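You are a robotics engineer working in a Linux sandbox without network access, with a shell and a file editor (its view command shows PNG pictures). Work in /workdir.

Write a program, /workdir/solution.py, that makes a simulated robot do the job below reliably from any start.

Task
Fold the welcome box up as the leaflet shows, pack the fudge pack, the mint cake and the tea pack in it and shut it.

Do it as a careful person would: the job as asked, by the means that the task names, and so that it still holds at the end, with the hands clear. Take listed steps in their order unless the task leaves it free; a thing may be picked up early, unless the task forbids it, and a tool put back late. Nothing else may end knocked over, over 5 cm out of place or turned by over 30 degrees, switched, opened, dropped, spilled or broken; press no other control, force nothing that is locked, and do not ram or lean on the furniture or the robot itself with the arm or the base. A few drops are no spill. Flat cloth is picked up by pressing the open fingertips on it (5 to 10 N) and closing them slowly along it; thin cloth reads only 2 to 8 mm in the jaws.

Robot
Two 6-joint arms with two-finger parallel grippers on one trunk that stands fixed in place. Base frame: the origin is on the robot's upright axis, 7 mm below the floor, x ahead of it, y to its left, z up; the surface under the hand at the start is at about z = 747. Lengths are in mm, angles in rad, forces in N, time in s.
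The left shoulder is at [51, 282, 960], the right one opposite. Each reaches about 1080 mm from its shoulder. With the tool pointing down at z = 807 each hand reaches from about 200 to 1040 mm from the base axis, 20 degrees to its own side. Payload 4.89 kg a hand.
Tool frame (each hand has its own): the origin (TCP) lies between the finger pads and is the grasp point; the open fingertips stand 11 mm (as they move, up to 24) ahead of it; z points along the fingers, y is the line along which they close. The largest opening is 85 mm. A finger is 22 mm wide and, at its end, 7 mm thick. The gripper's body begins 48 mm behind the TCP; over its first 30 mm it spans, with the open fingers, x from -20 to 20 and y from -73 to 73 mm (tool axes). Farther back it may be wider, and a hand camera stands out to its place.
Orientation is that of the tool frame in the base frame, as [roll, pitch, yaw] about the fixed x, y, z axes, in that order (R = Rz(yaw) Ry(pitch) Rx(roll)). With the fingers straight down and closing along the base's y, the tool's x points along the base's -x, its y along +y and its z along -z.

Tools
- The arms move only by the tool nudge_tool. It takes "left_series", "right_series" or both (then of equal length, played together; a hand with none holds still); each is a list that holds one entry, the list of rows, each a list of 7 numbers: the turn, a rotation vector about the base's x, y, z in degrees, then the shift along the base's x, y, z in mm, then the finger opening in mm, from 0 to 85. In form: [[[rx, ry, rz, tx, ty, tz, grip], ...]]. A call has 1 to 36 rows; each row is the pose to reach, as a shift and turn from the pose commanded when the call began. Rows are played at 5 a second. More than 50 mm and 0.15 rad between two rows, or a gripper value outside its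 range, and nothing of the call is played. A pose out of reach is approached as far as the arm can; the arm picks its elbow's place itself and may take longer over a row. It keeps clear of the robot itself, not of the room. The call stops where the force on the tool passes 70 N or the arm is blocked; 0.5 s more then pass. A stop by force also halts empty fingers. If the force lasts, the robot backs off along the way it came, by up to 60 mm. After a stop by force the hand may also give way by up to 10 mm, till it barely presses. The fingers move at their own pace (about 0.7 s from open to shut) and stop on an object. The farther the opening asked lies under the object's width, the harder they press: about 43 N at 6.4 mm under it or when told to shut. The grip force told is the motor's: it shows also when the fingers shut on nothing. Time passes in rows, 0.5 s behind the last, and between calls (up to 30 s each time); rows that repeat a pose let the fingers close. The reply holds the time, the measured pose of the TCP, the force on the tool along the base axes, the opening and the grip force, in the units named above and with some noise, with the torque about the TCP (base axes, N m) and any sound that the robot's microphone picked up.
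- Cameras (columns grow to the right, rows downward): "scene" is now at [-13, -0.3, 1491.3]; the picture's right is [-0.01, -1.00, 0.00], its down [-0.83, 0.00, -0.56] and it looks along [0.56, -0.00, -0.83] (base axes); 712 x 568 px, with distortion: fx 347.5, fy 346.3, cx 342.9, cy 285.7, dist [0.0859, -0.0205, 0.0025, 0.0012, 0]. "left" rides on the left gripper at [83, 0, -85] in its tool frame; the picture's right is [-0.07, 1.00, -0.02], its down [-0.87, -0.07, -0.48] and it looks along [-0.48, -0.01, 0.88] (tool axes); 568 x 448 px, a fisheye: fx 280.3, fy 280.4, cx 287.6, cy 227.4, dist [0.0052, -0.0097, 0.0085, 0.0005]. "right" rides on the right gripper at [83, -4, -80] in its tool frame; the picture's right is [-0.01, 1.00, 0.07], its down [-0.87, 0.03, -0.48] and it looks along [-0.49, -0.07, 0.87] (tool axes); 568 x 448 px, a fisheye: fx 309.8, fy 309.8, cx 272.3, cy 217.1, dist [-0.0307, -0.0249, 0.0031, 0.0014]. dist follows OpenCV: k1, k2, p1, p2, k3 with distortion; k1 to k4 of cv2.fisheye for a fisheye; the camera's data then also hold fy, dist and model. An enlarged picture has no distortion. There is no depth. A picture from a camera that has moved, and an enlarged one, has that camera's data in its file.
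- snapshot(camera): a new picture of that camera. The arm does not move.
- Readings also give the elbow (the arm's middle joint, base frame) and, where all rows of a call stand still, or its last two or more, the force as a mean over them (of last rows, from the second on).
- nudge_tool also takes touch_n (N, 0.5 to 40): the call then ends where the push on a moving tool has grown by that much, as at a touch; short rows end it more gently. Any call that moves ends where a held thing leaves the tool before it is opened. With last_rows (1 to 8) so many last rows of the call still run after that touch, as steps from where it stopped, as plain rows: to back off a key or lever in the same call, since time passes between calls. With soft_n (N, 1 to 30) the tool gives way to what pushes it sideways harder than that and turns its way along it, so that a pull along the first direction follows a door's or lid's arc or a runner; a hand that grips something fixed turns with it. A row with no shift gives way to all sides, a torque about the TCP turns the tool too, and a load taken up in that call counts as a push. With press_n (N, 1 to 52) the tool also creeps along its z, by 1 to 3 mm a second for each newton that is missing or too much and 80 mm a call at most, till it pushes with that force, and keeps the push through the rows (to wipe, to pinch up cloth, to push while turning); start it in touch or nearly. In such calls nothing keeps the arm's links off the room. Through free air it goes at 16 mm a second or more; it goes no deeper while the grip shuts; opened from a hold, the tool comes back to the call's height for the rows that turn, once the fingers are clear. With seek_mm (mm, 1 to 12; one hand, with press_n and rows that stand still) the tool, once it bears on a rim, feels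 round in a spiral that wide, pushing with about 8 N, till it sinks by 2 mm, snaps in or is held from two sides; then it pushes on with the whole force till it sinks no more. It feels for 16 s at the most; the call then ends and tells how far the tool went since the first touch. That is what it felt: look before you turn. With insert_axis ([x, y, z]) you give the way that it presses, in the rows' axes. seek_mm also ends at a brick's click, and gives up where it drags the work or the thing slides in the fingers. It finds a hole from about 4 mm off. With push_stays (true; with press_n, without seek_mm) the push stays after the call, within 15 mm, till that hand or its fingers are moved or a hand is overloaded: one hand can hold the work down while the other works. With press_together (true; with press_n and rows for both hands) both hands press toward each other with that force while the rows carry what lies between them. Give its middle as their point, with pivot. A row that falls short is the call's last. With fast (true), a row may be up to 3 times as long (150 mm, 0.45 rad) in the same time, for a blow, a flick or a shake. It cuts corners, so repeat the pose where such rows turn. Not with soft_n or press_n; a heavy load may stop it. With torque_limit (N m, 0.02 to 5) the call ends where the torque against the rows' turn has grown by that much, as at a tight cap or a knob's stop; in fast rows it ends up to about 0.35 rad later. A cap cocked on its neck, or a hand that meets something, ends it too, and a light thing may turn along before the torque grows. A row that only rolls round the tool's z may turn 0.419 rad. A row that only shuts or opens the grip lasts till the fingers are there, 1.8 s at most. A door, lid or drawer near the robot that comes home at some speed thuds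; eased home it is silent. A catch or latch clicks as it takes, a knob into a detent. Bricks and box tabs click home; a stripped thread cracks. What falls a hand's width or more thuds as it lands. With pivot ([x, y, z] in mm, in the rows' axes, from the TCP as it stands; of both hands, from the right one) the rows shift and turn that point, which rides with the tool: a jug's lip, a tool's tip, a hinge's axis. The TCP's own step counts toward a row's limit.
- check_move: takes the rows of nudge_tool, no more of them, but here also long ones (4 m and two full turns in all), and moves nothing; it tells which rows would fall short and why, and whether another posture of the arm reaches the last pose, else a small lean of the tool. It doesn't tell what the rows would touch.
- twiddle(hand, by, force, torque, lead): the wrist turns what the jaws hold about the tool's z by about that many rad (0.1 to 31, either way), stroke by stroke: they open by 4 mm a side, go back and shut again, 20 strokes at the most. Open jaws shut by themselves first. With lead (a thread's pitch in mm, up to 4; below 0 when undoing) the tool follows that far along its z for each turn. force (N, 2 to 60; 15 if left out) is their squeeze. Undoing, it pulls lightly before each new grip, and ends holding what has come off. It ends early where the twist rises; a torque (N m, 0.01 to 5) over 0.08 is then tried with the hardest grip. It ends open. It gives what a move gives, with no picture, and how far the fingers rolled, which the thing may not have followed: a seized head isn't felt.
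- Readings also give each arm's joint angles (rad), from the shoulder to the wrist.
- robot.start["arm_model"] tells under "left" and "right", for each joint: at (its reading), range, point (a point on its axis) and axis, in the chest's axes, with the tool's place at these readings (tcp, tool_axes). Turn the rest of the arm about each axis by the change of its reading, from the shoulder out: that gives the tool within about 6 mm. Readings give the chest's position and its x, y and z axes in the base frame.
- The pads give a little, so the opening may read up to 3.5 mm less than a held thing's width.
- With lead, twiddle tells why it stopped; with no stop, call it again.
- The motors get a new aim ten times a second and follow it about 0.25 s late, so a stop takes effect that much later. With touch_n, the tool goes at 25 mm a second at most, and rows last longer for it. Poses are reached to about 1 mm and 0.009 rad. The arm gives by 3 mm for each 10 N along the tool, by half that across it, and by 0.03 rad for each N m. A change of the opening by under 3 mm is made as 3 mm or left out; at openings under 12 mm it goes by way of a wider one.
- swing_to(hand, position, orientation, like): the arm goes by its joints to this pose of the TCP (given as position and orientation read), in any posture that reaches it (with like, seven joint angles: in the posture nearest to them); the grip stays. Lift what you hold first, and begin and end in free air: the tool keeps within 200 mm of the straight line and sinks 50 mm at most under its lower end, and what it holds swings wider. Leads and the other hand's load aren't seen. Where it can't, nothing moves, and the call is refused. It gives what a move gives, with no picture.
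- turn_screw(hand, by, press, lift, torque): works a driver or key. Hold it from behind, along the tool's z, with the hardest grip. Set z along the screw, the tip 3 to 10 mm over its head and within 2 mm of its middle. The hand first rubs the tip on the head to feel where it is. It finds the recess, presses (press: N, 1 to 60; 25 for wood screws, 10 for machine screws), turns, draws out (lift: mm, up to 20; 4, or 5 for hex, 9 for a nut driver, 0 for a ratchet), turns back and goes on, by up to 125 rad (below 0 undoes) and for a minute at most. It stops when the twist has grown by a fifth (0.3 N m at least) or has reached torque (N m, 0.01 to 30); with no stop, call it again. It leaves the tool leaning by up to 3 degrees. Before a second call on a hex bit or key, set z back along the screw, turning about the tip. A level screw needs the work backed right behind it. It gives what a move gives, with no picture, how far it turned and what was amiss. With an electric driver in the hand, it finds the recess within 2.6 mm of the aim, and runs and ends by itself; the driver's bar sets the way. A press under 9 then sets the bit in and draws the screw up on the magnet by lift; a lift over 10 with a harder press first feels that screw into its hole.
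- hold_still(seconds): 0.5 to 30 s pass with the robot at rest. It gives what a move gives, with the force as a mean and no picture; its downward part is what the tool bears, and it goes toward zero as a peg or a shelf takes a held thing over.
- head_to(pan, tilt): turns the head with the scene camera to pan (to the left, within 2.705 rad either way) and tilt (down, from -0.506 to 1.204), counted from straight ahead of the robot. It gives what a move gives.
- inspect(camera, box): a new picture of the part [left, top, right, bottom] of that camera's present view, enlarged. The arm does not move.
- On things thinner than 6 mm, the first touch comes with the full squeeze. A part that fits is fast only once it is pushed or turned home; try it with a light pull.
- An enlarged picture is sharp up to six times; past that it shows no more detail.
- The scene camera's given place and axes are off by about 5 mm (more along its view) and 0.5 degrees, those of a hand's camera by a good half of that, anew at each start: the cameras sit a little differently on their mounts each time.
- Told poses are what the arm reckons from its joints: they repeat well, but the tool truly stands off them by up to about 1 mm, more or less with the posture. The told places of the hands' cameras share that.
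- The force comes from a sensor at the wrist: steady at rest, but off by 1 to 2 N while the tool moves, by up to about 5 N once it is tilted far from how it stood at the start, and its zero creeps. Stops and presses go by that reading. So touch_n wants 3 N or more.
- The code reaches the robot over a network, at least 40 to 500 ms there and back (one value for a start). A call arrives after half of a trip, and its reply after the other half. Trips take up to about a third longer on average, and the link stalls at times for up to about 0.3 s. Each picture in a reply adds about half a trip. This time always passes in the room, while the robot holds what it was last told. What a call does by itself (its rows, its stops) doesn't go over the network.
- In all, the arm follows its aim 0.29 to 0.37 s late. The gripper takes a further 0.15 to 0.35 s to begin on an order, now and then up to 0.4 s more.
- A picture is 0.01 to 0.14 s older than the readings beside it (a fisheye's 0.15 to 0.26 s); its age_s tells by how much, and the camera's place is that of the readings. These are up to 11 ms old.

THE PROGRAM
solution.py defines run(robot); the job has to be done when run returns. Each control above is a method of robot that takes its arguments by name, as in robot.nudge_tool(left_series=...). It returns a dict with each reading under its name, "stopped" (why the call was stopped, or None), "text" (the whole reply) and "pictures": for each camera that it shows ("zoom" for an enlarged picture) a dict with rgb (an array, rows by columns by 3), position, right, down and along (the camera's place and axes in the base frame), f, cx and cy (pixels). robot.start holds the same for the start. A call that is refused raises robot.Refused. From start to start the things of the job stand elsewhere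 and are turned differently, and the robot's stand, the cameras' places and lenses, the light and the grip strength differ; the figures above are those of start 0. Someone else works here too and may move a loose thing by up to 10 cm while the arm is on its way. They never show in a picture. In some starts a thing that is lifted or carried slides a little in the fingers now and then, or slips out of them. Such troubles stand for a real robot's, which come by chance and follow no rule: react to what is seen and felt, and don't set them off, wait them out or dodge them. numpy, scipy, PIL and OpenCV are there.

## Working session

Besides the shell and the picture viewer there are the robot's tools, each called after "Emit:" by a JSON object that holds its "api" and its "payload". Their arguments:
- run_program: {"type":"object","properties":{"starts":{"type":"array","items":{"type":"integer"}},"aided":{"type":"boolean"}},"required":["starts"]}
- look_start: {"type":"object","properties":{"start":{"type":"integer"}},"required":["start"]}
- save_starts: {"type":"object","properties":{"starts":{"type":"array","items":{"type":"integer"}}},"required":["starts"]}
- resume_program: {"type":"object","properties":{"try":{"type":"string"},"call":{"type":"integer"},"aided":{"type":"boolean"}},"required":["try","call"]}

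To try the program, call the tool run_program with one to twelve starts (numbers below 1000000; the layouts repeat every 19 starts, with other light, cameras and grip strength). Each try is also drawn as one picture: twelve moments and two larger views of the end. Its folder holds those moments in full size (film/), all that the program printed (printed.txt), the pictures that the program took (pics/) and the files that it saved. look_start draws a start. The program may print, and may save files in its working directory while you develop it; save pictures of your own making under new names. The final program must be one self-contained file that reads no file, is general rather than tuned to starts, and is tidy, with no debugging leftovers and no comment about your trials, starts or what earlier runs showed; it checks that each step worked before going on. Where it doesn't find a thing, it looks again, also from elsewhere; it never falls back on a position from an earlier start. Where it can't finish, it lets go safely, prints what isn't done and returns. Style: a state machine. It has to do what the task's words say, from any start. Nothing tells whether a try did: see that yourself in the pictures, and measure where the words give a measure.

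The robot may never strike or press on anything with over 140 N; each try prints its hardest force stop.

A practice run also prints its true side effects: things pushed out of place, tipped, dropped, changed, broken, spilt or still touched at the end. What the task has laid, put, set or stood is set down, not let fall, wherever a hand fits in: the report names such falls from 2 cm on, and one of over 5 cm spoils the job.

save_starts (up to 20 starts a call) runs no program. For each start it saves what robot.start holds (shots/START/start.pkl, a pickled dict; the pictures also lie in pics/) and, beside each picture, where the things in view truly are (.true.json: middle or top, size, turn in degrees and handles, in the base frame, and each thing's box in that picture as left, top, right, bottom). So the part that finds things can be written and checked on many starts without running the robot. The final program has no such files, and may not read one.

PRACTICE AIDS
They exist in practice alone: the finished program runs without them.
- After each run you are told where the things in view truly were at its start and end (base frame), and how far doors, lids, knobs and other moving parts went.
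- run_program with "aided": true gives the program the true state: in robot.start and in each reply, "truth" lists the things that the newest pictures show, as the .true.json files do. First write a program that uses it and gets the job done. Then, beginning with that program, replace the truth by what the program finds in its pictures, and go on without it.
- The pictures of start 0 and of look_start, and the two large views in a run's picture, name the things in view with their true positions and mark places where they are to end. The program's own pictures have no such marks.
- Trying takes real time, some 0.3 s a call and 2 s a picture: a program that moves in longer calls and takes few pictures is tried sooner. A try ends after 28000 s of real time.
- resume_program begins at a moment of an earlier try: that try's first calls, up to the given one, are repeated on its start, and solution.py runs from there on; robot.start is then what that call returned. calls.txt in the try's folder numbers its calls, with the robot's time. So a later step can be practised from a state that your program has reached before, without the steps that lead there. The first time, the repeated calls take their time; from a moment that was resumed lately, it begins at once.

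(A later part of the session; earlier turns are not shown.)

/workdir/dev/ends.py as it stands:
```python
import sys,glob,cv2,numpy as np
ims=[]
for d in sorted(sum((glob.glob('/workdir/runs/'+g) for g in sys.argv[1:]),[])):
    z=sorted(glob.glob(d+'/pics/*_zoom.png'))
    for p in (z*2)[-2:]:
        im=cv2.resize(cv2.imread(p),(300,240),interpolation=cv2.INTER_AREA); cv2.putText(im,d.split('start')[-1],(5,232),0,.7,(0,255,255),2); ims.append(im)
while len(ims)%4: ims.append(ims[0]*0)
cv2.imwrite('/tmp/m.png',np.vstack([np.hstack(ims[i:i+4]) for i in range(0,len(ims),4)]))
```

View /tmp/m.png

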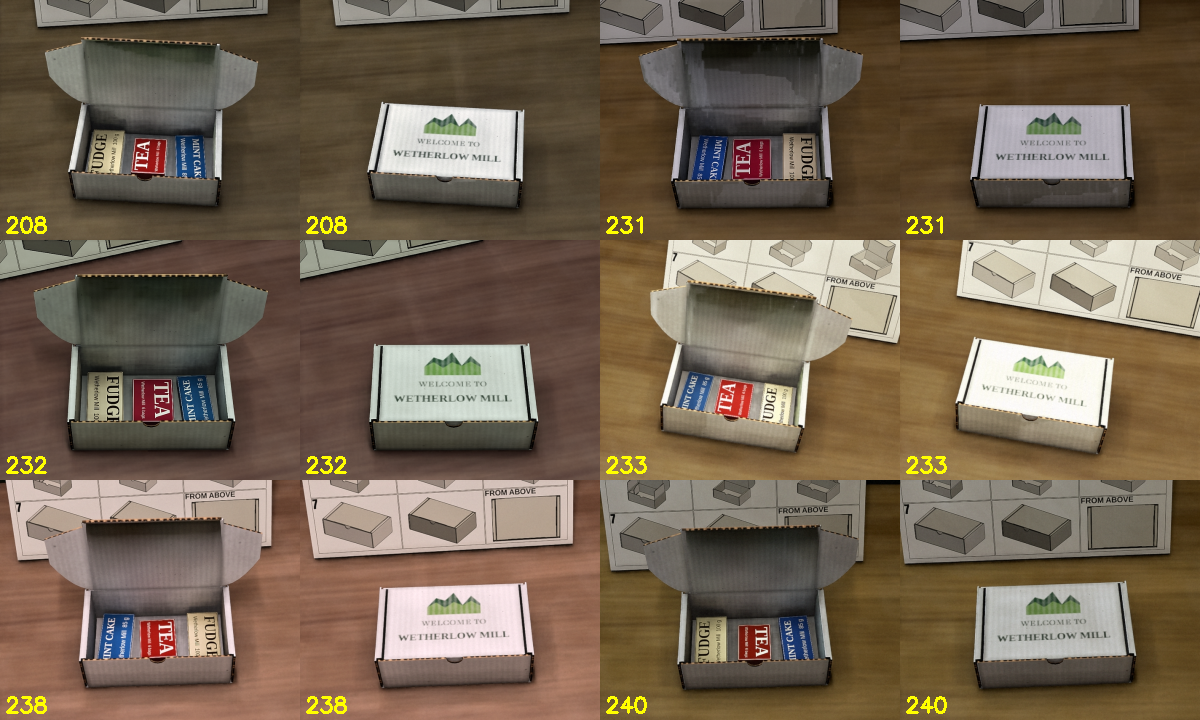

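Emit:
{"api": "run_program", "payload": {"starts": [228,229,230,234,235,236,237]}}

```text
start 228: the program ran to its end; ended at 787 s after 322 calls; force stops 0; side effects: none; picture: runs/088_start228/film.png
truly, at the start (base frame, mm): welcome box middle [429.0, -17.0, 749.0], turned -107.0 degrees; fudge pack middle [436.0, 345.0, 758.0], turned -34.0 degrees; welcome box inside top [433.0, -18.0, 750.0], turned -107.0 degrees; mint cake middle [633.0, -325.0, 755.0], turned 140.0 degrees; tea pack middle [504.0, -369.0, 759.0], turned 72.0 degrees; welcome box right lid wing middle [577.0, -184.0, 749.0], turned to 0.0 degrees (shut 90.0, open 0.0); welcome box right back ear middle [481.0, -168.0, 749.0], turned to 0.0 degrees (shut 90.0, open 0.0); welcome box right inner wall middle [368.0, -212.0, 749.0], turned to 0.0 degrees (shut 90.0, open 0.0); welcome box right wall top middle [379.0, -179.0, 749.0], turned to 0.0 degrees (shut 90.0, open 0.0); welcome box right outer wall middle [389.0, -146.0, 749.0], turned to 0.0 degrees (shut 90.0, open 0.0); welcome box lid middle [610.0, -73.0, 749.0], turned to -0.0 degrees (shut 90.0, open 0.0); welcome box left back ear middle [557.0, 78.0, 749.0], turned to 0.0 degrees (shut 90.0, open 0.0); welcome box tuck flap middle [696.0, -100.0, 749.0], turned to -0.0 degrees (shut 90.0, open 0.0); welcome box left lid wing middle [645.0, 37.0, 749.0], turned to 0.0 degrees (shut 90.0, open 0.0); welcome box back wall middle [520.0, -46.0, 749.0], turned to -0.0 degrees (shut 90.0, open 0.0); welcome box left wall top middle [479.0, 145.0, 749.0], turned to 0.0 degrees (shut 90.0, open 0.0)
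truly, at the end (base frame, mm): welcome box middle [573.0, 21.0, 749.0], turned -90.0 degrees; fudge pack middle [574.0, 87.0, 761.0], turned 1.0 degrees; mint cake middle [576.0, -41.0, 758.0], turned -176.0 degrees; welcome box left wall top middle [574.0, 121.0, 812.0], turned to 85.7 degrees (shut 90.0, open 0.0); welcome box left front ear middle [538.0, 121.0, 779.0], turned to 89.6 degrees (shut 90.0, open 0.0); welcome box left outer wall middle [574.0, 124.0, 781.0], turned to 89.6 degrees (shut 90.0, open 0.0); welcome box left lid wing middle [573.0, 113.0, 787.0], turned to 89.0 degrees (shut 90.0, open 0.0); welcome box left inner wall middle [574.0, 117.0, 781.0], turned to 93.6 degrees (shut 90.0, open 0.0); welcome box right wall top middle [573.0, -80.0, 812.0], turned to 85.7 degrees (shut 90.0, open 0.0); welcome box right front ear middle [537.0, -79.0, 779.0], turned to 89.6 degrees (shut 90.0, open 0.0)
truly, parts that move: welcome box right lid wing turns from 90 (shut) to 0 (open) degrees: 0 at the start, 0 to 95.2 on the way, 89 at the end; welcome box right back ear turns from 90 (shut) to 0 (open) degrees: 0 at the start, -27.8 to 159.3 on the way, 89.6 at the end; welcome box right inner wall turns from 90 (shut) to 0 (open) degrees: 0 at the start, 0 to 104.1 on the way, 93.6 at the end; welcome box right wall top turns from 90 (shut) to 0 (open) degrees: 0 at the start, -0.1 to 99.1 on the way, 85.7 at the end; welcome box right outer wall turns from 90 (shut) to 0 (open) degrees: 0 at the start, 0 to 90.4 on the way, 89.6 at the end; welcome box lid turns from 90 (shut) to 0 (open) degrees: -0 at the start, -24 to 90 on the way, 90 at the end; welcome box left back ear turns from 90 (shut) to 0 (open) degrees: 0 at the start, -27.8 to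 158.9 on the way, 89.6 at the end; welcome box tuck flap turns from 90 (shut) to 0 (open) degrees: -0 at the start, -3.7 to 108.6 on the way, 89.7 at the end
The box is folded, packed and shut.

start 229: the program ran to its end; ended at 821 s after 353 calls; force stops 0; side effects: none; picture: runs/088_start229/film.png
truly, at the start (base frame, mm): welcome box middle [415.0, 42.0, 741.0], turned -80.0 degrees; fudge pack middle [425.0, 425.0, 750.0], turned -46.0 degrees; welcome box inside top [419.0, 43.0, 743.0], turned -80.0 degrees; mint cake middle [370.0, -320.0, 749.0], turned 92.0 degrees; tea pack middle [563.0, -183.0, 752.0], turned -88.0 degrees; welcome box left lid wing middle [583.0, 189.0, 741.0], turned to 0.0 degrees (shut 90.0, open 0.0); welcome box right inner wall middle [450.0, -159.0, 741.0], turned to 0.0 degrees (shut 90.0, open 0.0); welcome box right back ear middle [530.0, -68.0, 741.0], turned to 0.0 degrees (shut 90.0, open 0.0); welcome box right wall top middle [444.0, -125.0, 741.0], turned to 0.0 degrees (shut 90.0, open 0.0); welcome box right lid wing middle [623.0, -39.0, 741.0], turned to 0.0 degrees (shut 90.0, open 0.0); welcome box left back ear middle [485.0, 185.0, 741.0], turned to 0.0 degrees (shut 90.0, open 0.0); welcome box tuck flap middle [690.0, 90.0, 741.0], turned to -0.0 degrees (shut 90.0, open 0.0); welcome box right outer wall middle [438.0, -91.0, 741.0], turned to 0.0 degrees (shut 90.0, open 0.0); welcome box lid middle [601.0, 75.0, 741.0], turned to -0.0 degrees (shut 90.0, open 0.0); box leaflet middle [837.0, 58.0, 873.0], turned -88.0 degrees; welcome box left inner wall middle [380.0, 243.0, 741.0], turned to 0.0 degrees (shut 90.0, open 0.0)
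truly, at the end (base frame, mm): welcome box middle [552.0, 25.0, 741.0], turned -89.0 degrees; fudge pack middle [550.0, 86.0, 753.0], turned 2.0 degrees; tea pack middle [552.0, 25.0, 755.0], turned 1.0 degrees; welcome box left wall top middle [551.0, 125.0, 805.0], turned to 86.7 degrees (shut 90.0, open 0.0); welcome box left front ear middle [515.0, 125.0, 772.0], turned to 89.6 degrees (shut 90.0, open 0.0); welcome box left outer wall middle [551.0, 128.0, 773.0], turned to 89.6 degrees (shut 90.0, open 0.0); welcome box left lid wing middle [550.0, 117.0, 780.0], turned to 89.0 degrees (shut 90.0, open 0.0); welcome box left inner wall middle [551.0, 121.0, 774.0], turned to 92.6 degrees (shut 90.0, open 0.0); welcome box right wall top middle [553.0, -75.0, 805.0], turned to 84.9 degrees (shut 90.0, open 0.0); welcome box right front ear middle [517.0, -76.0, 772.0], turned to 89.6 degrees (shut 90.0, open 0.0)
truly, parts that move: welcome box left lid wing turns from 90 (shut) to 0 (open) degrees: 0 at the start, -2 to 96.9 on the way, 89 at the end; welcome box right inner wall turns from 90 (shut) to 0 (open) degrees: 0 at the start, 0 to 108.1 on the way, 94.5 at the end; welcome box right back ear turns from 90 (shut) to 0 (open) degrees: 0 at the start, -27.8 to 159.2 on the way, 89.6 at the end; welcome box right wall top turns from 90 (shut) to 0 (open) degrees: 0 at the start, -0.1 to 98.7 on the way, 84.9 at the end; welcome box right lid wing turns from 90 (shut) to 0 (open) degrees: 0 at the start, 0 to 95.8 on the way, 89 at the end; welcome box left back ear turns from 90 (shut) to 0 (open) degrees: 0 at the start, -27.8 to 158.4 on the way, 89.6 at the end; welcome box tuck flap turns from 90 (shut) to 0 (open) degrees: -0 at the start, -3.8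 to 108.2 on the way, 89.6 at the end; welcome box right outer wall turns from 90 (shut) to 0 (open) degrees: 0 at the start, 0 to 90.4 on the way, 89.6 at the end
Trouble with packing the fudge pack, the mint cake and the tea pack: stopped in row 10 (right hand): the held thing left the tool; the commanded pose is now the measured one
The box is folded, packed and shut.

start 230: the program ran to its end; ended at 799 s after 321 calls; force stops 0; side effects: none; picture: runs/088_start230/film.png
truly, at the start (base frame, mm): welcome box middle [415.0, 37.0, 741.0], turned -70.0 degrees; fudge pack middle [492.0, 381.0, 751.0], turned -27.0 degrees; welcome box inside top [419.0, 39.0, 743.0], turned -70.0 degrees; mint cake middle [639.0, -301.0, 748.0], turned -58.0 degrees; tea pack middle [400.0, -251.0, 751.0], turned -123.0 degrees; welcome box right inner wall middle [485.0, -155.0, 741.0], turned to 0.0 degrees (shut 90.0, open 0.0); welcome box right wall top middle [473.0, -122.0, 741.0], turned to 0.0 degrees (shut 90.0, open 0.0); welcome box left lid wing middle [554.0, 211.0, 741.0], turned to 0.0 degrees (shut 90.0, open 0.0); welcome box right outer wall middle [461.0, -90.0, 741.0], turned to 0.0 degrees (shut 90.0, open 0.0); welcome box lid middle [593.0, 102.0, 741.0], turned to 0.0 degrees (shut 90.0, open 0.0); welcome box right front ear middle [370.0, -116.0, 741.0], turned to -0.0 degrees (shut 90.0, open 0.0); welcome box left back ear middle [459.0, 190.0, 741.0], turned to 0.0 degrees (shut 90.0, open 0.0); welcome box tuck flap middle [678.0, 133.0, 741.0], turned to -0.0 degrees (shut 90.0, open 0.0); welcome box right back ear middle [547.0, -51.0, 741.0], turned to 0.0 degrees (shut 90.0, open 0.0); welcome box back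 wall middle [505.0, 70.0, 741.0], turned to -0.0 degrees (shut 90.0, open 0.0); welcome box left outer wall middle [368.0, 164.0, 741.0], turned to 0.0 degrees (shut 90.0, open 0.0)
truly, at the end (base frame, mm): welcome box middle [579.0, 42.0, 741.0], turned -82.0 degrees; fudge pack middle [572.0, 103.0, 754.0], turned 8.0 degrees; mint cake middle [589.0, -18.0, 751.0], turned 12.0 degrees; welcome box left wall top middle [565.0, 142.0, 804.0], turned to 84.7 degrees (shut 90.0, open 0.0); welcome box left front ear middle [530.0, 136.0, 772.0], turned to 89.6 degrees (shut 90.0, open 0.0); welcome box left outer wall middle [564.0, 145.0, 773.0], turned to 89.6 degrees (shut 90.0, open 0.0); welcome box left lid wing middle [566.0, 134.0, 779.0], turned to 89.0 degrees (shut 90.0, open 0.0); welcome box left inner wall middle [565.0, 138.0, 774.0], turned to 94.6 degrees (shut 90.0, open 0.0)
truly, parts that move: welcome box right inner wall turns from 90 (shut) to 0 (open) degrees: 0 at the start, 0 to 108.3 on the way, 93.8 at the end; welcome box right wall top turns from 90 (shut) to 0 (open) degrees: 0 at the start, -0.1 to 98.9 on the way, 85.6 at the end; welcome box left lid wing turns from 90 (shut) to 0 (open) degrees: 0 at the start, 0 to 95.8 on the way, 89 at the end; welcome box right outer wall turns from 90 (shut) to 0 (open) degrees: 0 at the start, 0 to 90.4 on the way, 89.6 at the end; welcome box lid turns from 90 (shut) to 0 (open) degrees: 0 at the start, -23.9 to 90.1 on the way, 90.1 at the end; welcome box right front ear turns from 90 (shut) to 0 (open) degrees: -0 at the start, -42.1 to 163.6 on the way, 89.6 at the end; welcome box left back ear turns from 90 (shut) to 0 (open) degrees: 0 at the start, -27.8 to 157.3 on the way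, 89.6 at the end; welcome box tuck flap turns from 90 (shut) to 0 (open) degrees: -0 at the start, -4 to 109.9 on the way, 89.5 at the end
The box is folded, packed and shut.

start 234: the program ran to its end; ended at 841 s after 347 calls; force stops 0; side effects: none; picture: runs/088_start234/film.png
truly, at the start (base frame, mm): welcome box middle [674.0, -28.0, 735.0], turned -80.0 degrees; fudge pack middle [649.0, 383.0, 745.0], turned 165.0 degrees; welcome box inside top [678.0, -27.0, 736.0], turned -80.0 degrees; mint cake middle [577.0, -336.0, 742.0], turned 143.0 degrees; tea pack middle [883.0, -224.0, 746.0], turned -167.0 degrees; welcome box right inner wall middle [710.0, -229.0, 735.0], turned to 0.0 degrees (shut 90.0, open 0.0); welcome box right wall top middle [704.0, -195.0, 735.0], turned to 0.0 degrees (shut 90.0, open 0.0); welcome box right front ear middle [604.0, -171.0, 735.0], turned to -0.0 degrees (shut 90.0, open 0.0); welcome box right outer wall middle [698.0, -161.0, 735.0], turned to 0.0 degrees (shut 90.0, open 0.0); welcome box left inner wall middle [638.0, 173.0, 735.0], turned to 0.0 degrees (shut 90.0, open 0.0); welcome box left front ear middle [559.0, 82.0, 735.0], turned to -0.0 degrees (shut 90.0, open 0.0); welcome box left wall top middle [644.0, 139.0, 735.0], turned to 0.0 degrees (shut 90.0, open 0.0); welcome box left outer wall middle [650.0, 105.0, 735.0], turned to 0.0 degrees (shut 90.0, open 0.0); welcome box right back ear middle [789.0, -138.0, 735.0], turned to 0.0 degrees (shut 90.0, open 0.0); welcome box front wall middle [580.0, -45.0, 735.0], turned to 0.0 degrees (shut 90.0, open 0.0); welcome box left back ear middle [744.0, 115.0, 735.0], turned to 0.0 degrees (shut 90.0, open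 0.0)
truly, at the end (base frame, mm): welcome box middle [652.0, -22.0, 735.0], turned -105.0 degrees; fudge pack middle [669.0, 42.0, 748.0], turned 165.0 degrees; mint cake middle [639.0, -84.0, 745.0], turned 168.0 degrees; welcome box right wall top middle [625.0, -119.0, 798.0], turned to 84.8 degrees (shut 90.0, open 0.0); welcome box right front ear middle [591.0, -109.0, 765.0], turned to 89.6 degrees (shut 90.0, open 0.0)
truly, parts that move: welcome box right inner wall turns from 90 (shut) to 0 (open) degrees: 0 at the start, 0 to 106.3 on the way, 94.6 at the end; welcome box right wall top turns from 90 (shut) to 0 (open) degrees: 0 at the start, -0.1 to 98.6 on the way, 84.8 at the end; welcome box right front ear turns from 90 (shut) to 0 (open) degrees: -0 at the start, -37.7 to 161.6 on the way, 89.6 at the end; welcome box right outer wall turns from 90 (shut) to 0 (open) degrees: 0 at the start, 0 to 90.4 on the way, 89.6 at the end; welcome box left inner wall turns from 90 (shut) to 0 (open) degrees: 0 at the start, 0 to 108.4 on the way, 94.7 at the end; welcome box left front ear turns from 90 (shut) to 0 (open) degrees: -0 at the start, -37.7 to 164.3 on the way, 89.6 at the end; welcome box left wall top turns from 90 (shut) to 0 (open) degrees: 0 at the start, -0.1 to 99 on the way, 84.6 at the end; welcome box left outer wall turns from 90 (shut) to 0 (open) degrees: 0 at the start, 0 to 90.4 on the way, 89.6 at the end
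The box is folded, packed and shut.

start 235: the program ran to its end; ended at 789 s after 317 calls; force stops 0; side effects: none; picture: runs/088_start235/film.png
truly, at the start (base frame, mm): welcome box middle [585.0, -42.0, 746.0], turned -97.0 degrees; fudge pack middle [732.0, -346.0, 756.0], turned 126.0 degrees; welcome box inside top [589.0, -43.0, 747.0], turned -97.0 degrees; mint cake middle [847.0, -276.0, 753.0], turned -89.0 degrees; tea pack middle [624.0, 324.0, 755.0], turned -56.0 degrees; welcome box left inner wall middle [611.0, 160.0, 746.0], turned to 0.0 degrees (shut 90.0, open 0.0); welcome box left wall top middle [606.0, 126.0, 746.0], turned to 0.0 degrees (shut 90.0, open 0.0); welcome box left outer wall middle [602.0, 92.0, 746.0], turned to 0.0 degrees (shut 90.0, open 0.0); welcome box right inner wall middle [559.0, -245.0, 746.0], turned to 0.0 degrees (shut 90.0, open 0.0); welcome box left back ear middle [695.0, 74.0, 746.0], turned to 0.0 degrees (shut 90.0, open 0.0); welcome box right wall top middle [564.0, -211.0, 746.0], turned to 0.0 degrees (shut 90.0, open 0.0); welcome box left front ear middle [508.0, 97.0, 746.0], turned to -0.0 degrees (shut 90.0, open 0.0); welcome box right back ear middle [662.0, -182.0, 746.0], turned to 0.0 degrees (shut 90.0, open 0.0); welcome box right outer wall middle [568.0, -176.0, 746.0], turned to 0.0 degrees (shut 90.0, open 0.0); welcome box left lid wing middle [789.0, 48.0, 746.0], turned to 0.0 degrees (shut 90.0, open 0.0); welcome box right lid wing middle [760.0, -181.0, 746.0], turned to 0.0 degrees (shut 90.0, open 0.0)
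truly, at the end (base frame, mm): welcome box middle [588.0, -22.0, 746.0], turned -86.0 degrees; fudge pack middle [592.0, -85.0, 759.0], turned -177.0 degrees; welcome box inside top [592.0, -21.0, 747.0], turned -86.0 degrees; mint cake middle [584.0, 45.0, 756.0], turned 0.0 degrees; tea pack middle [588.0, -18.0, 758.0], turned 4.0 degrees; welcome box right wall top middle [594.0, -122.0, 809.0], turned to 85.3 degrees (shut 90.0, open 0.0); welcome box right outer wall middle [594.0, -125.0, 777.0], turned to 89.6 degrees (shut 90.0, open 0.0); welcome box right lid wing middle [593.0, -114.0, 784.0], turned to 89.0 degrees (shut 90.0, open 0.0); welcome box right inner wall middle [594.0, -118.0, 778.0], turned to 94.0 degrees (shut 90.0, open 0.0); welcome box left wall top middle [581.0, 78.0, 809.0], turned to 84.4 degrees (shut 90.0, open 0.0)
truly, parts that move: welcome box left inner wall turns from 90 (shut) to 0 (open) degrees: 0 at the start, 0 to 109 on the way, 94.9 at the end; welcome box left wall top turns from 90 (shut) to 0 (open) degrees: 0 at the start, 0 to 99.3 on the way, 84.4 at the end; welcome box left outer wall turns from 90 (shut) to 0 (open) degrees: 0 at the start, 0 to 90.4 on the way, 89.6 at the end; welcome box right inner wall turns from 90 (shut) to 0 (open) degrees: 0 at the start, 0 to 109 on the way, 94 at the end; welcome box left back ear turns from 90 (shut) to 0 (open) degrees: 0 at the start, -27.8 to 159.6 on the way, 89.6 at the end; welcome box right wall top turns from 90 (shut) to 0 (open) degrees: 0 at the start, 0 to 99 on the way, 85.3 at the end; welcome box left front ear turns from 90 (shut) to 0 (open) degrees: -0 at the start, -43.2 to 164.8 on the way, 89.6 at the end; welcome box right back ear turns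 from 90 (shut) to 0 (open) degrees: 0 at the start, -27.8 to 159.7 on the way, 89.6 at the end
The box is folded, packed and shut.

start 236: the program ran to its end; ended at 762 s after 344 calls; force stops 0; side effects: none; picture: runs/088_start236/film.png
truly, at the start (base frame, mm): welcome box middle [564.0, -35.0, 747.0], turned -58.0 degrees; fudge pack middle [603.0, -300.0, 756.0], turned -82.0 degrees; welcome box inside top [568.0, -33.0, 748.0], turned -58.0 degrees; mint cake middle [853.0, -109.0, 753.0], turned -80.0 degrees; tea pack middle [516.0, 328.0, 757.0], turned 30.0 degrees; welcome box left back ear middle [575.0, 124.0, 747.0], turned to 0.0 degrees (shut 90.0, open 0.0); welcome box left wall top middle [473.0, 109.0, 747.0], turned to 0.0 degrees (shut 90.0, open 0.0); welcome box left outer wall middle [492.0, 79.0, 747.0], turned to 0.0 degrees (shut 90.0, open 0.0); welcome box left inner wall middle [455.0, 138.0, 747.0], turned to 0.0 degrees (shut 90.0, open 0.0); welcome box left lid wing middle [664.0, 165.0, 747.0], turned to 0.0 degrees (shut 90.0, open 0.0); welcome box back wall middle [645.0, 16.0, 747.0], turned to -0.0 degrees (shut 90.0, open 0.0); welcome box left front ear middle [416.0, 23.0, 747.0], turned to -0.0 degrees (shut 90.0, open 0.0); welcome box lid middle [724.0, 66.0, 747.0], turned to -0.0 degrees (shut 90.0, open 0.0); welcome box right front ear middle [553.0, -194.0, 747.0], turned to -0.0 degrees (shut 90.0, open 0.0); welcome box right inner wall middle [673.0, -207.0, 747.0], turned to 0.0 degrees (shut 90.0, open 0.0); welcome box right wall top middle [655.0, -178.0, 747.0], turned to 0.0 degrees (shut 90.0, open 0.0)
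truly, at the end (base frame, mm): welcome box middle [572.0, 2.0, 747.0], turned -89.0 degrees; fudge pack middle [574.0, -62.0, 759.0], turned 1.0 degrees; welcome box inside top [576.0, 2.0, 748.0], turned -89.0 degrees; mint cake middle [574.0, 64.0, 756.0], turned -3.0 degrees; tea pack middle [573.0, 1.0, 760.0], turned 1.0 degrees; welcome box left wall top middle [570.0, 102.0, 810.0], turned to 84.5 degrees (shut 90.0, open 0.0); welcome box right wall top middle [573.0, -99.0, 810.0], turned to 84.9 degrees (shut 90.0, open 0.0); welcome box left front ear middle [534.0, 101.0, 777.0], turned to 89.6 degrees (shut 90.0, open 0.0); welcome box right front ear middle [538.0, -99.0, 777.0], turned to 89.6 degrees (shut 90.0, open 0.0); welcome box left outer wall middle [570.0, 105.0, 779.0], turned to 89.6 degrees (shut 90.0, open 0.0); welcome box right outer wall middle [573.0, -102.0, 779.0], turned to 89.6 degrees (shut 90.0, open 0.0); welcome box left lid wing middle [569.0, 94.0, 785.0], turned to 89.0 degrees (shut 90.0, open 0.0); welcome box left inner wall middle [570.0, 98.0, 780.0], turned to 94.8 degrees (shut 90.0, open 0.0); welcome box right lid wing middle [573.0, -91.0, 785.0], turned to 89.0 degrees (shut 90.0, open 0.0); welcome box right inner wall middle [573.0, -95.0, 779.0], turned to 94.5 degrees (shut 90.0, open 0.0)
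truly, parts that move: welcome box left back ear turns from 90 (shut) to 0 (open) degrees: 0 at the start, -27.8 to 161 on the way, 89.6 at the end; welcome box left wall top turns from 90 (shut) to 0 (open) degrees: 0 at the start, 0 to 99 on the way, 84.5 at the end; welcome box left outer wall turns from 90 (shut) to 0 (open) degrees: 0 at the start, 0 to 90.4 on the way, 89.6 at the end; welcome box left inner wall turns from 90 (shut) to 0 (open) degrees: 0 at the start, 0 to 108.7 on the way, 94.8 at the end; welcome box left lid wing turns from 90 (shut) to 0 (open) degrees: 0 at the start, -1.2 to 96 on the way, 89 at the end; welcome box back wall turns from 90 (shut) to 0 (open) degrees: -0 at the start, -0 to 147.5 on the way, 91.1 at the end; welcome box left front ear turns from 90 (shut) to 0 (open) degrees: -0 at the start, -44.5 to 162.1 on the way, 89.6 at the end; welcome box lid turns from 90 (shut) to 0 (open) degrees: -0 at the start, -22.8 to 90.1 on the way, 90.1 at the end
The box is folded, packed and shut.

start 237: the program ran to its end; ended at 956 s after 366 calls; force stops 0; side effects: none; picture: runs/088_start237/film.png
truly, at the start (base frame, mm): welcome box middle [569.0, 29.0, 741.0], turned -72.0 degrees; fudge pack middle [664.0, 336.0, 751.0], turned 121.0 degrees; welcome box inside top [573.0, 31.0, 743.0], turned -72.0 degrees; mint cake middle [638.0, -319.0, 748.0], turned -121.0 degrees; tea pack middle [874.0, -237.0, 752.0], turned 68.0 degrees; welcome box left lid wing middle [714.0, 199.0, 741.0], turned to 0.0 degrees (shut 90.0, open 0.0); welcome box left back ear middle [618.0, 181.0, 741.0], turned to 0.0 degrees (shut 90.0, open 0.0); welcome box right inner wall middle [634.0, -164.0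, 741.0], turned to 0.0 degrees (shut 90.0, open 0.0); welcome box right wall top middle [623.0, -132.0, 741.0], turned to 0.0 degrees (shut 90.0, open 0.0); welcome box left inner wall middle [505.0, 223.0, 741.0], turned to 0.0 degrees (shut 90.0, open 0.0); welcome box left wall top middle [516.0, 191.0, 741.0], turned to 0.0 degrees (shut 90.0, open 0.0); welcome box lid middle [749.0, 89.0, 741.0], turned to -0.0 degrees (shut 90.0, open 0.0); welcome box left outer wall middle [527.0, 158.0, 741.0], turned to 0.0 degrees (shut 90.0, open 0.0); welcome box right outer wall middle [612.0, -99.0, 741.0], turned to 0.0 degrees (shut 90.0, open 0.0); welcome box tuck flap middle [835.0, 118.0, 741.0], turned to -0.0 degrees (shut 90.0, open 0.0); welcome box back wall middle [660.0, 60.0, 741.0], turned to -0.0 degrees (shut 90.0, open 0.0)
truly, at the end (base frame, mm): welcome box middle [582.0, 37.0, 741.0], turned -90.0 degrees; fudge pack middle [583.0, 103.0, 754.0], turned -179.0 degrees; mint cake middle [588.0, -26.0, 751.0], turned -175.0 degrees; welcome box left wall top middle [582.0, 137.0, 805.0], turned to 85.1 degrees (shut 90.0, open 0.0); welcome box left front ear middle [547.0, 137.0, 772.0], turned to 89.6 degrees (shut 90.0, open 0.0); welcome box left outer wall middle [582.0, 141.0, 773.0], turned to 89.6 degrees (shut 90.0, open 0.0); welcome box left lid wing middle [582.0, 130.0, 780.0], turned to 89.0 degrees (shut 90.0, open 0.0); welcome box left inner wall middle [582.0, 134.0, 774.0], turned to 94.3 degrees (shut 90.0, open 0.0)
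truly, parts that move: welcome box left lid wing turns from 90 (shut) to 0 (open) degrees: 0 at the start, -2.9 to 96.3 on the way, 89 at the end; welcome box left back ear turns from 90 (shut) to 0 (open) degrees: 0 at the start, -27.8 to 159.2 on the way, 89.6 at the end; welcome box right inner wall turns from 90 (shut) to 0 (open) degrees: 0 at the start, 0 to 108.2 on the way, 94.7 at the end; welcome box right wall top turns from 90 (shut) to 0 (open) degrees: 0 at the start, 0 to 99 on the way, 84.6 at the end; welcome box left inner wall turns from 90 (shut) to 0 (open) degrees: 0 at the start, 0 to 108.4 on the way, 94.3 at the end; welcome box left wall top turns from 90 (shut) to 0 (open) degrees: 0 at the start, 0 to 99.2 on the way, 85.1 at the end; welcome box lid turns from 90 (shut) to 0 (open) degrees: -0 at the start, -23.1 to 89.9 on the way, 89.9 at the end; welcome box left outer wall turns from 90 (shut) to 0 (open) degrees: 0 at the start, 0 to 90.4 on the way, 89.6 at the end
Trouble with packing the fudge pack, the mint cake and the tea pack: the tea pack does not stay put
The box is folded, packed and shut.
```

```bash
cd /workdir; python3 dev/ends.py '088_*'; cmp solution.py runs/088_start237/solution.py && echo same; grep -n -E "open\(|pickle|json|truth|imwrite|print\(|#" solution.py | cut -c1-150
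```

```text
same
20:# The box's own frame has u to the right, v from the front wall to the lid and
21:# w up from the table, with its origin under the middle of the floor.
307:# Tints are weighted sums of the logarithms of red, green and blue.
555:# name: (usual length, width and height; tint; least clarity of its outline)
638:    pack.width, pack.prints = top_width(view, pack), [top_print(view, pack.frame, pack.height)]
660:def top_print(view, frame, level):
1308:# The hand as balls [x, y, z from the fingertips, radius]; the tray and its upright lid as blocks (middle, half sizes).
1381:        seen = top_print(view, frame, lift + pack.height)
1518:    # state: (what it is for, how often it may act)
1552:                    print(f"Trouble with {purpose}: {trouble}")
1557:                    print("Not done:", "; ".join(self.STATES[name][0] for name in names[names.index(self.state):]))
1561:        print("The box is folded, packed and shut.")
1579:            print(f"Trouble with taking the hands away: {trouble}")
```

View /tmp/m.png

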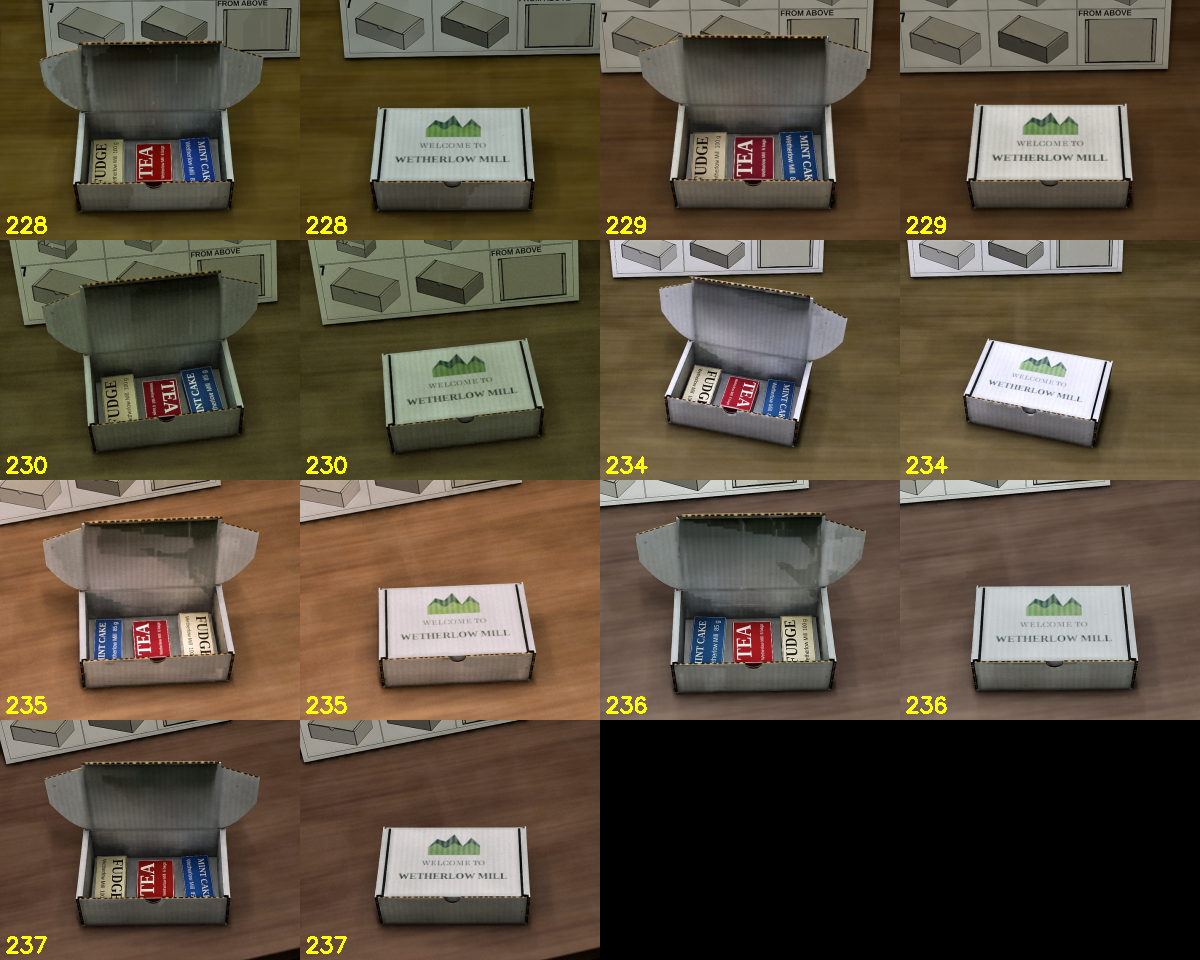

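```bash
cd /workdir && python3 - <<'E'
import glob,cv2,numpy as np
p=sorted(glob.glob('runs/088_start237/pics/*_right.png'))[-12:]
ims=[]
for f in p:
    im=cv2.resize(cv2.imread(f),(340,268),interpolation=cv2.INTER_AREA); cv2.putText(im,f.split('/')[-1][:3],(5,22),0,.7,(0,255,255),2); ims.append(im)
cv2.imwrite('/tmp/a.png',np.vstack([np.hstack(ims[i:i+4]) for i in range(0,12,4)]))
E
sed -n 555,720p solution.py
```

```text
# name: (usual length, width and height; tint; least clarity of its outline)
PACKS = {
    "fudge pack": ((100, 47.5, 22), CREAMINESS, 0.48),
    "mint cake": ((100, 45, 16), BLUENESS, 0.44),
    "tea pack": ((70, 52, 23), REDNESS, 0.28),
}
MIDDLE_PACK = "tea pack"
PRINT_GRID = Grid((-32, -48), (32, 48), 1.0)


class Pack:
    """A pack that lies with its length along the v axis of its frame; prints are its top, as seen from close by."""

    def __init__(self, name, frame, size, clarity):
        self.name, self.frame, self.clarity, self.prints = name, frame, clarity, []
        self.length, self.width, self.height = size

    def surroundings(self, reach, cell):
        return Grid(self.frame.origin[:2] - reach, self.frame.origin[:2] + reach, cell)

    def outline(self):
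        return self.frame.to_base([(u * self.width / 2, v * self.length / 2, 0)
                                   for u, v in ((-1, -1), (1, -1), (1, 1), (-1, 1))])


def oblongs(view, grid, ground, name, size, headings, scales):
    """Packs of about this size wherever the view shows four edges of a top, the clearest first."""
    *size, height = size
    down, across = np.nan_to_num(np.gradient(view.from_above(grid, ground + height), axis=(0, 1)))
    clarities, shapes = np.zeros(grid.shape, np.float32), np.zeros((*grid.shape, 2))
    for heading in headings:
        normals = np.float32([(cos(heading), sin(heading)), (sin(heading), -cos(heading))])
        steep = [np.maximum.reduce(cv2.split(np.abs(x * down + y * across))) for x, y in normals]
        lines = [grid.smeared(steep[k] / (steep[k] + 2 * steep[1 - k] + 0.06), normals[1 - k] * 0.85 * size[1 - k])
                 for k in (0, 1)]
        for scale in scales:
            sides = [grid.shifted(lines[k], normals[k] * size[k] * scale * half)
                     for k in (0, 1) for half in (-0.5, 0.5)]
            clarity = np.minimum.reduce(sides) / 3 + sum(sides) / 6
            shapes[clarity > clarities] = heading, scale
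            clarities = np.maximum(clarity, clarities)
    peaks = (clarities == ndimage.maximum_filter(clarities, int(20 / grid.cell))) & (clarities > 0)
    found = [Pack(name, Frame(*middle, heading), (*vec(*size) * scale, height), clarity)
             for clarity, middle, (heading, scale) in zip(clarities[peaks], grid.points(ground)[peaks], shapes[peaks])]
    return sorted(found, key=lambda pack: -pack.clarity)


def name_by_colour(blueness, redness):
    return np.select([blueness > 0.28, redness > 0.42], ["mint cake", "tea pack"], "fudge pack")


def tint_match(view, pack):
    """By how much the top has more of the pack's tint than the wood round it; 0 if it has another pack's colour."""
    weights, square = PACKS[pack.name][1], Grid((-1, -1), (1.13, 1.13), 0.125).points(pack.height)
    top, around = (sample(view.log, view.pixels(pack.frame.to_base(square * size))) for size in (
        (0.42 * pack.width, 0.45 * pack.length, 1), (pack.width / 2 + 24, pack.length / 2 + 24, 0.5)))
    if pack.name != name_by_colour(*(np.percentile(top @ tint, 75) for tint in (BLUENESS, REDNESS))):
        return 0.0
    ring = around[np.abs(square[..., :2]).max(axis=2) == 1]
    return np.percentile(top @ weights, 70) - np.percentile(ring @ weights, 75)


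def sightings(view, name, grid, box):
    """The matches for a pack on the table outside the box, the best first; flat or else on its narrow side."""
    ((length, width, height), _, least), card, merits = PACKS[name], view.silhouette(box), {}
    for size in ((length, width, height), (length, height, width)):
        for pack in oblongs(view, grid, box.frame.origin[2], name, size, range(-90, 90, 6), (0.94, 1.0, 1.06))[:150]:
            top = pack.frame.to_base([(0, 0, pack.height)])
            outside = not sample(card, view.pixels(top))[0] and (view.table is None or view.table.is_free(top)[0])
            if outside and pack.clarity > least and (tint := tint_match(view, pack)) > 0.2:
                merits[pack] = pack.clarity + 0.3 * min(tint, 0.6)
        if merits:
            break
    ranked = sorted(merits, key=merits.get, reverse=True)
    return [pack for rank, pack in enumerate(ranked)
            if all(np.linalg.norm(pack.frame.origin - better.frame.origin) > 90 for better in ranked[:rank])]


def sharpened(view, pack):
    """The pack as a view from just over it shows it, to a millimetre."""
    size, headings = (pack.length, pack.width, pack.height), pack.frame.heading + np.arange(-5, 6)
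    pack = oblongs(view, pack.surroundings(75, 0.8), pack.frame.origin[2], pack.name, size, headings,
                   steps(0.93, 1.07, 0.015))[0]
    pack.width, pack.prints = top_width(view, pack), [top_print(view, pack.frame, pack.height)]
    return pack


def top_width(view, pack):
    """A pack's width between the outermost edges of its top, seen from over it."""
    grid, width = Grid((pack.width / 2 - 4, -0.4 * pack.length), (pack.width / 2 + 5, 0.4 * pack.length), 0.25), 0.0
    for side in HAND:
        spots = pack.frame.to_base(grid.points(pack.height) * (side, 1, 1))
        blue = sample(view.log, view.pixels(spots))[..., 2]
        fall = np.maximum(-np.median(ndimage.gaussian_filter1d(blue, 1.5, axis=0, order=1), axis=1), 0)
        edges = np.flatnonzero((fall >= 0.35 * fall.max()) & (fall == ndimage.maximum_filter1d(fall, 5)))
        width += grid.low[0] + edges[-1] * grid.cell
    return width + (-0.3 if pack.name == "fudge pack" else 0.5)


def lettering(view, spots):
    """The fine detail that the view shows at these spots, without the light and shade."""
    light = sample(view.light, view.pixels(spots))
    return np.clip((cv2.GaussianBlur(light, (0, 0), 1) - cv2.GaussianBlur(light, (0, 0), 3)) / 0.15, -1, 1)


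def top_print(view, frame, level):
    """The print on a pack's top that is at this frame, this high over the table."""
    return lettering(view, frame.to_base(PRINT_GRID.points(level)))


def print_shift(before, after):
    """How many mm a print has moved between two looks at it."""
    scores = cv2.matchTemplate(after, before[16:-16, 20:-20], cv2.TM_CCOEFF_NORMED)
    best = np.unravel_index(scores.argmax(), scores.shape)
    return np.linalg.norm(best - vec(16, 20)) if scores.max() > 0.35 else np.inf


def outline_shift(view, pack, frame, lift):
    """How many mm a pack's outline is from this frame, this high over the table."""
    middle = frame.origin[:2]
    found = oblongs(view, Grid(middle - 90, middle + 90, 1.5), frame.origin[2] + lift, pack.name,
                    (pack.length, pack.width, pack.height), frame.heading + vec(-3, 0, 3), (0.97, 1.0, 1.03))
    return np.linalg.norm(found[0].frame.origin[:2] - middle) if found else np.inf


def find_packed(view, pack, box):
    """From which u to which u a pack lies in the open box, found by its print; None if it is not there."""
    grid, level = Grid((-110, -110), (110, 110), 1.0), CARD + pack.height
    spots, eye = grid.points(level), box.frame.from_base(view.eye)
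    u, v, _ = np.moveaxis(spots + (eye - spots) * (RIM - level) / (eye[2] - level), -1, 0)
    colours = cv2.blur(sample(view.log, view.pixels(box.frame.to_base(spots))), (15, 15))
    likely = (np.abs(u) < 93) & (np.abs(v) < 57) & (name_by_colour(colours @ BLUENESS, colours @ REDNESS) == pack.name)
    seen = lettering(view, box.frame.to_base(spots)) * likely
    inside = np.all(np.abs(PRINT_GRID.points(0)[..., :2]) < vec(pack.width, pack.length) / 2 - 4, axis=2)

    def match(top, heading):
        pattern = ndimage.rotate((top - ndimage.uniform_filter1d(top, 21, axis=1)) * inside, heading, order=1)
        scores = cv2.filter2D(seen, -1, pattern) / np.abs(pattern).sum()
        return scores.max(), spots[..., 0].flat[scores.argmax()], heading

    for top in pack.prints:
        score, middle, turned = max(match(top, heading) for heading in range(-180, 180, 2))
        if score > 0.28:
            return middle + vec(-0.5, 0.5) * (pack.width * abs(cos(turned)) + pack.length * abs(sin(turned)))
    return None


class Eyes:
    """Takes pictures and keeps what is known: how the cameras sit, the table and the packs that a hand has held."""

    def __init__(self, robot):
        self.robot = robot
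        self.errors = {camera: np.zeros(6) for camera in ("scene", "left", "right")}
        self.wide, self.table, self.known = None, None, {}

    def snapshot(self, camera="scene"):
        view = View(self.robot.snapshot(camera=camera)["pictures"][camera], self.errors[camera], self.table)
        if camera == "scene":
            self.wide = view
        return view

    def close_up(self, boxes):
        return self.zoom(np.concatenate([outline for box in boxes for outline in box.outlines().values()]), 14)

    def zoom(self, points, margin):
        """An enlarged picture that holds all of these points."""
```

View /tmp/a.png

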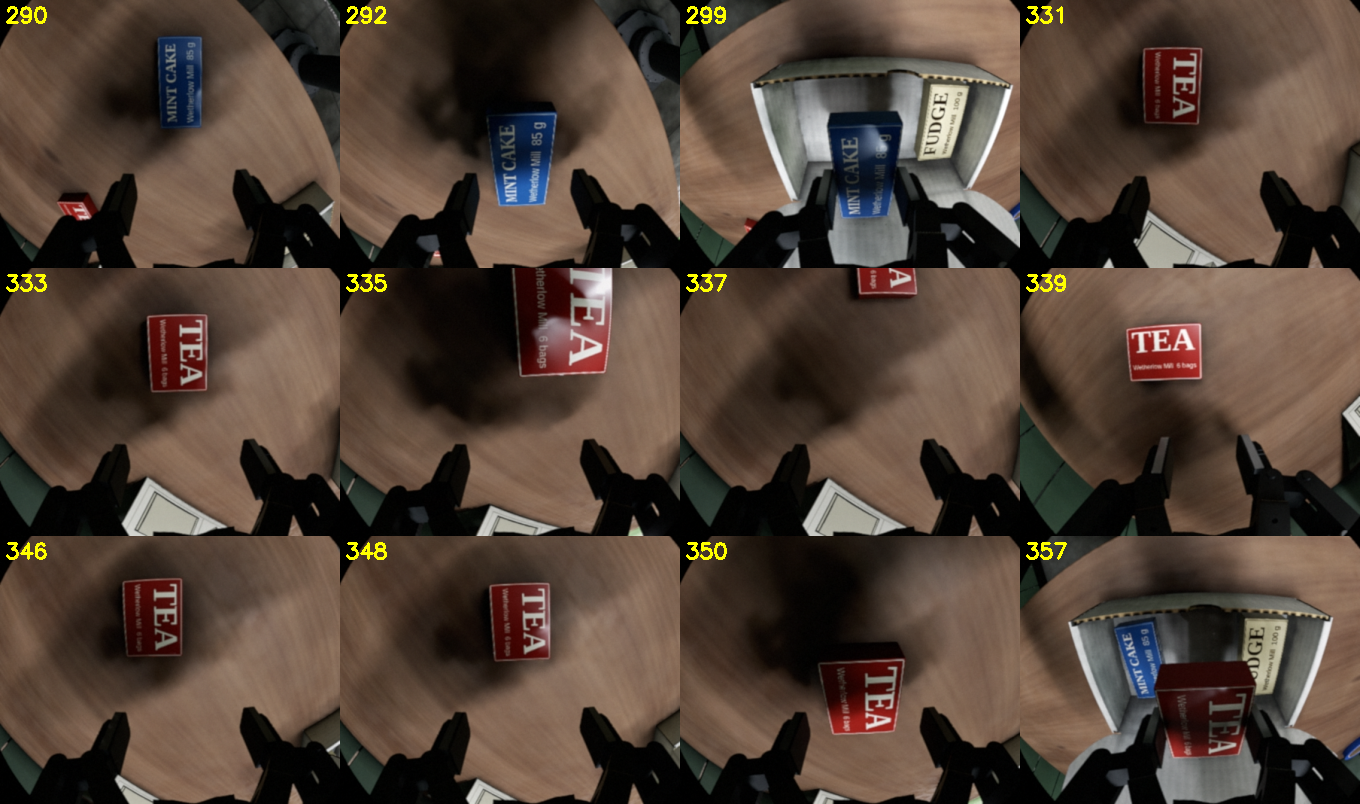

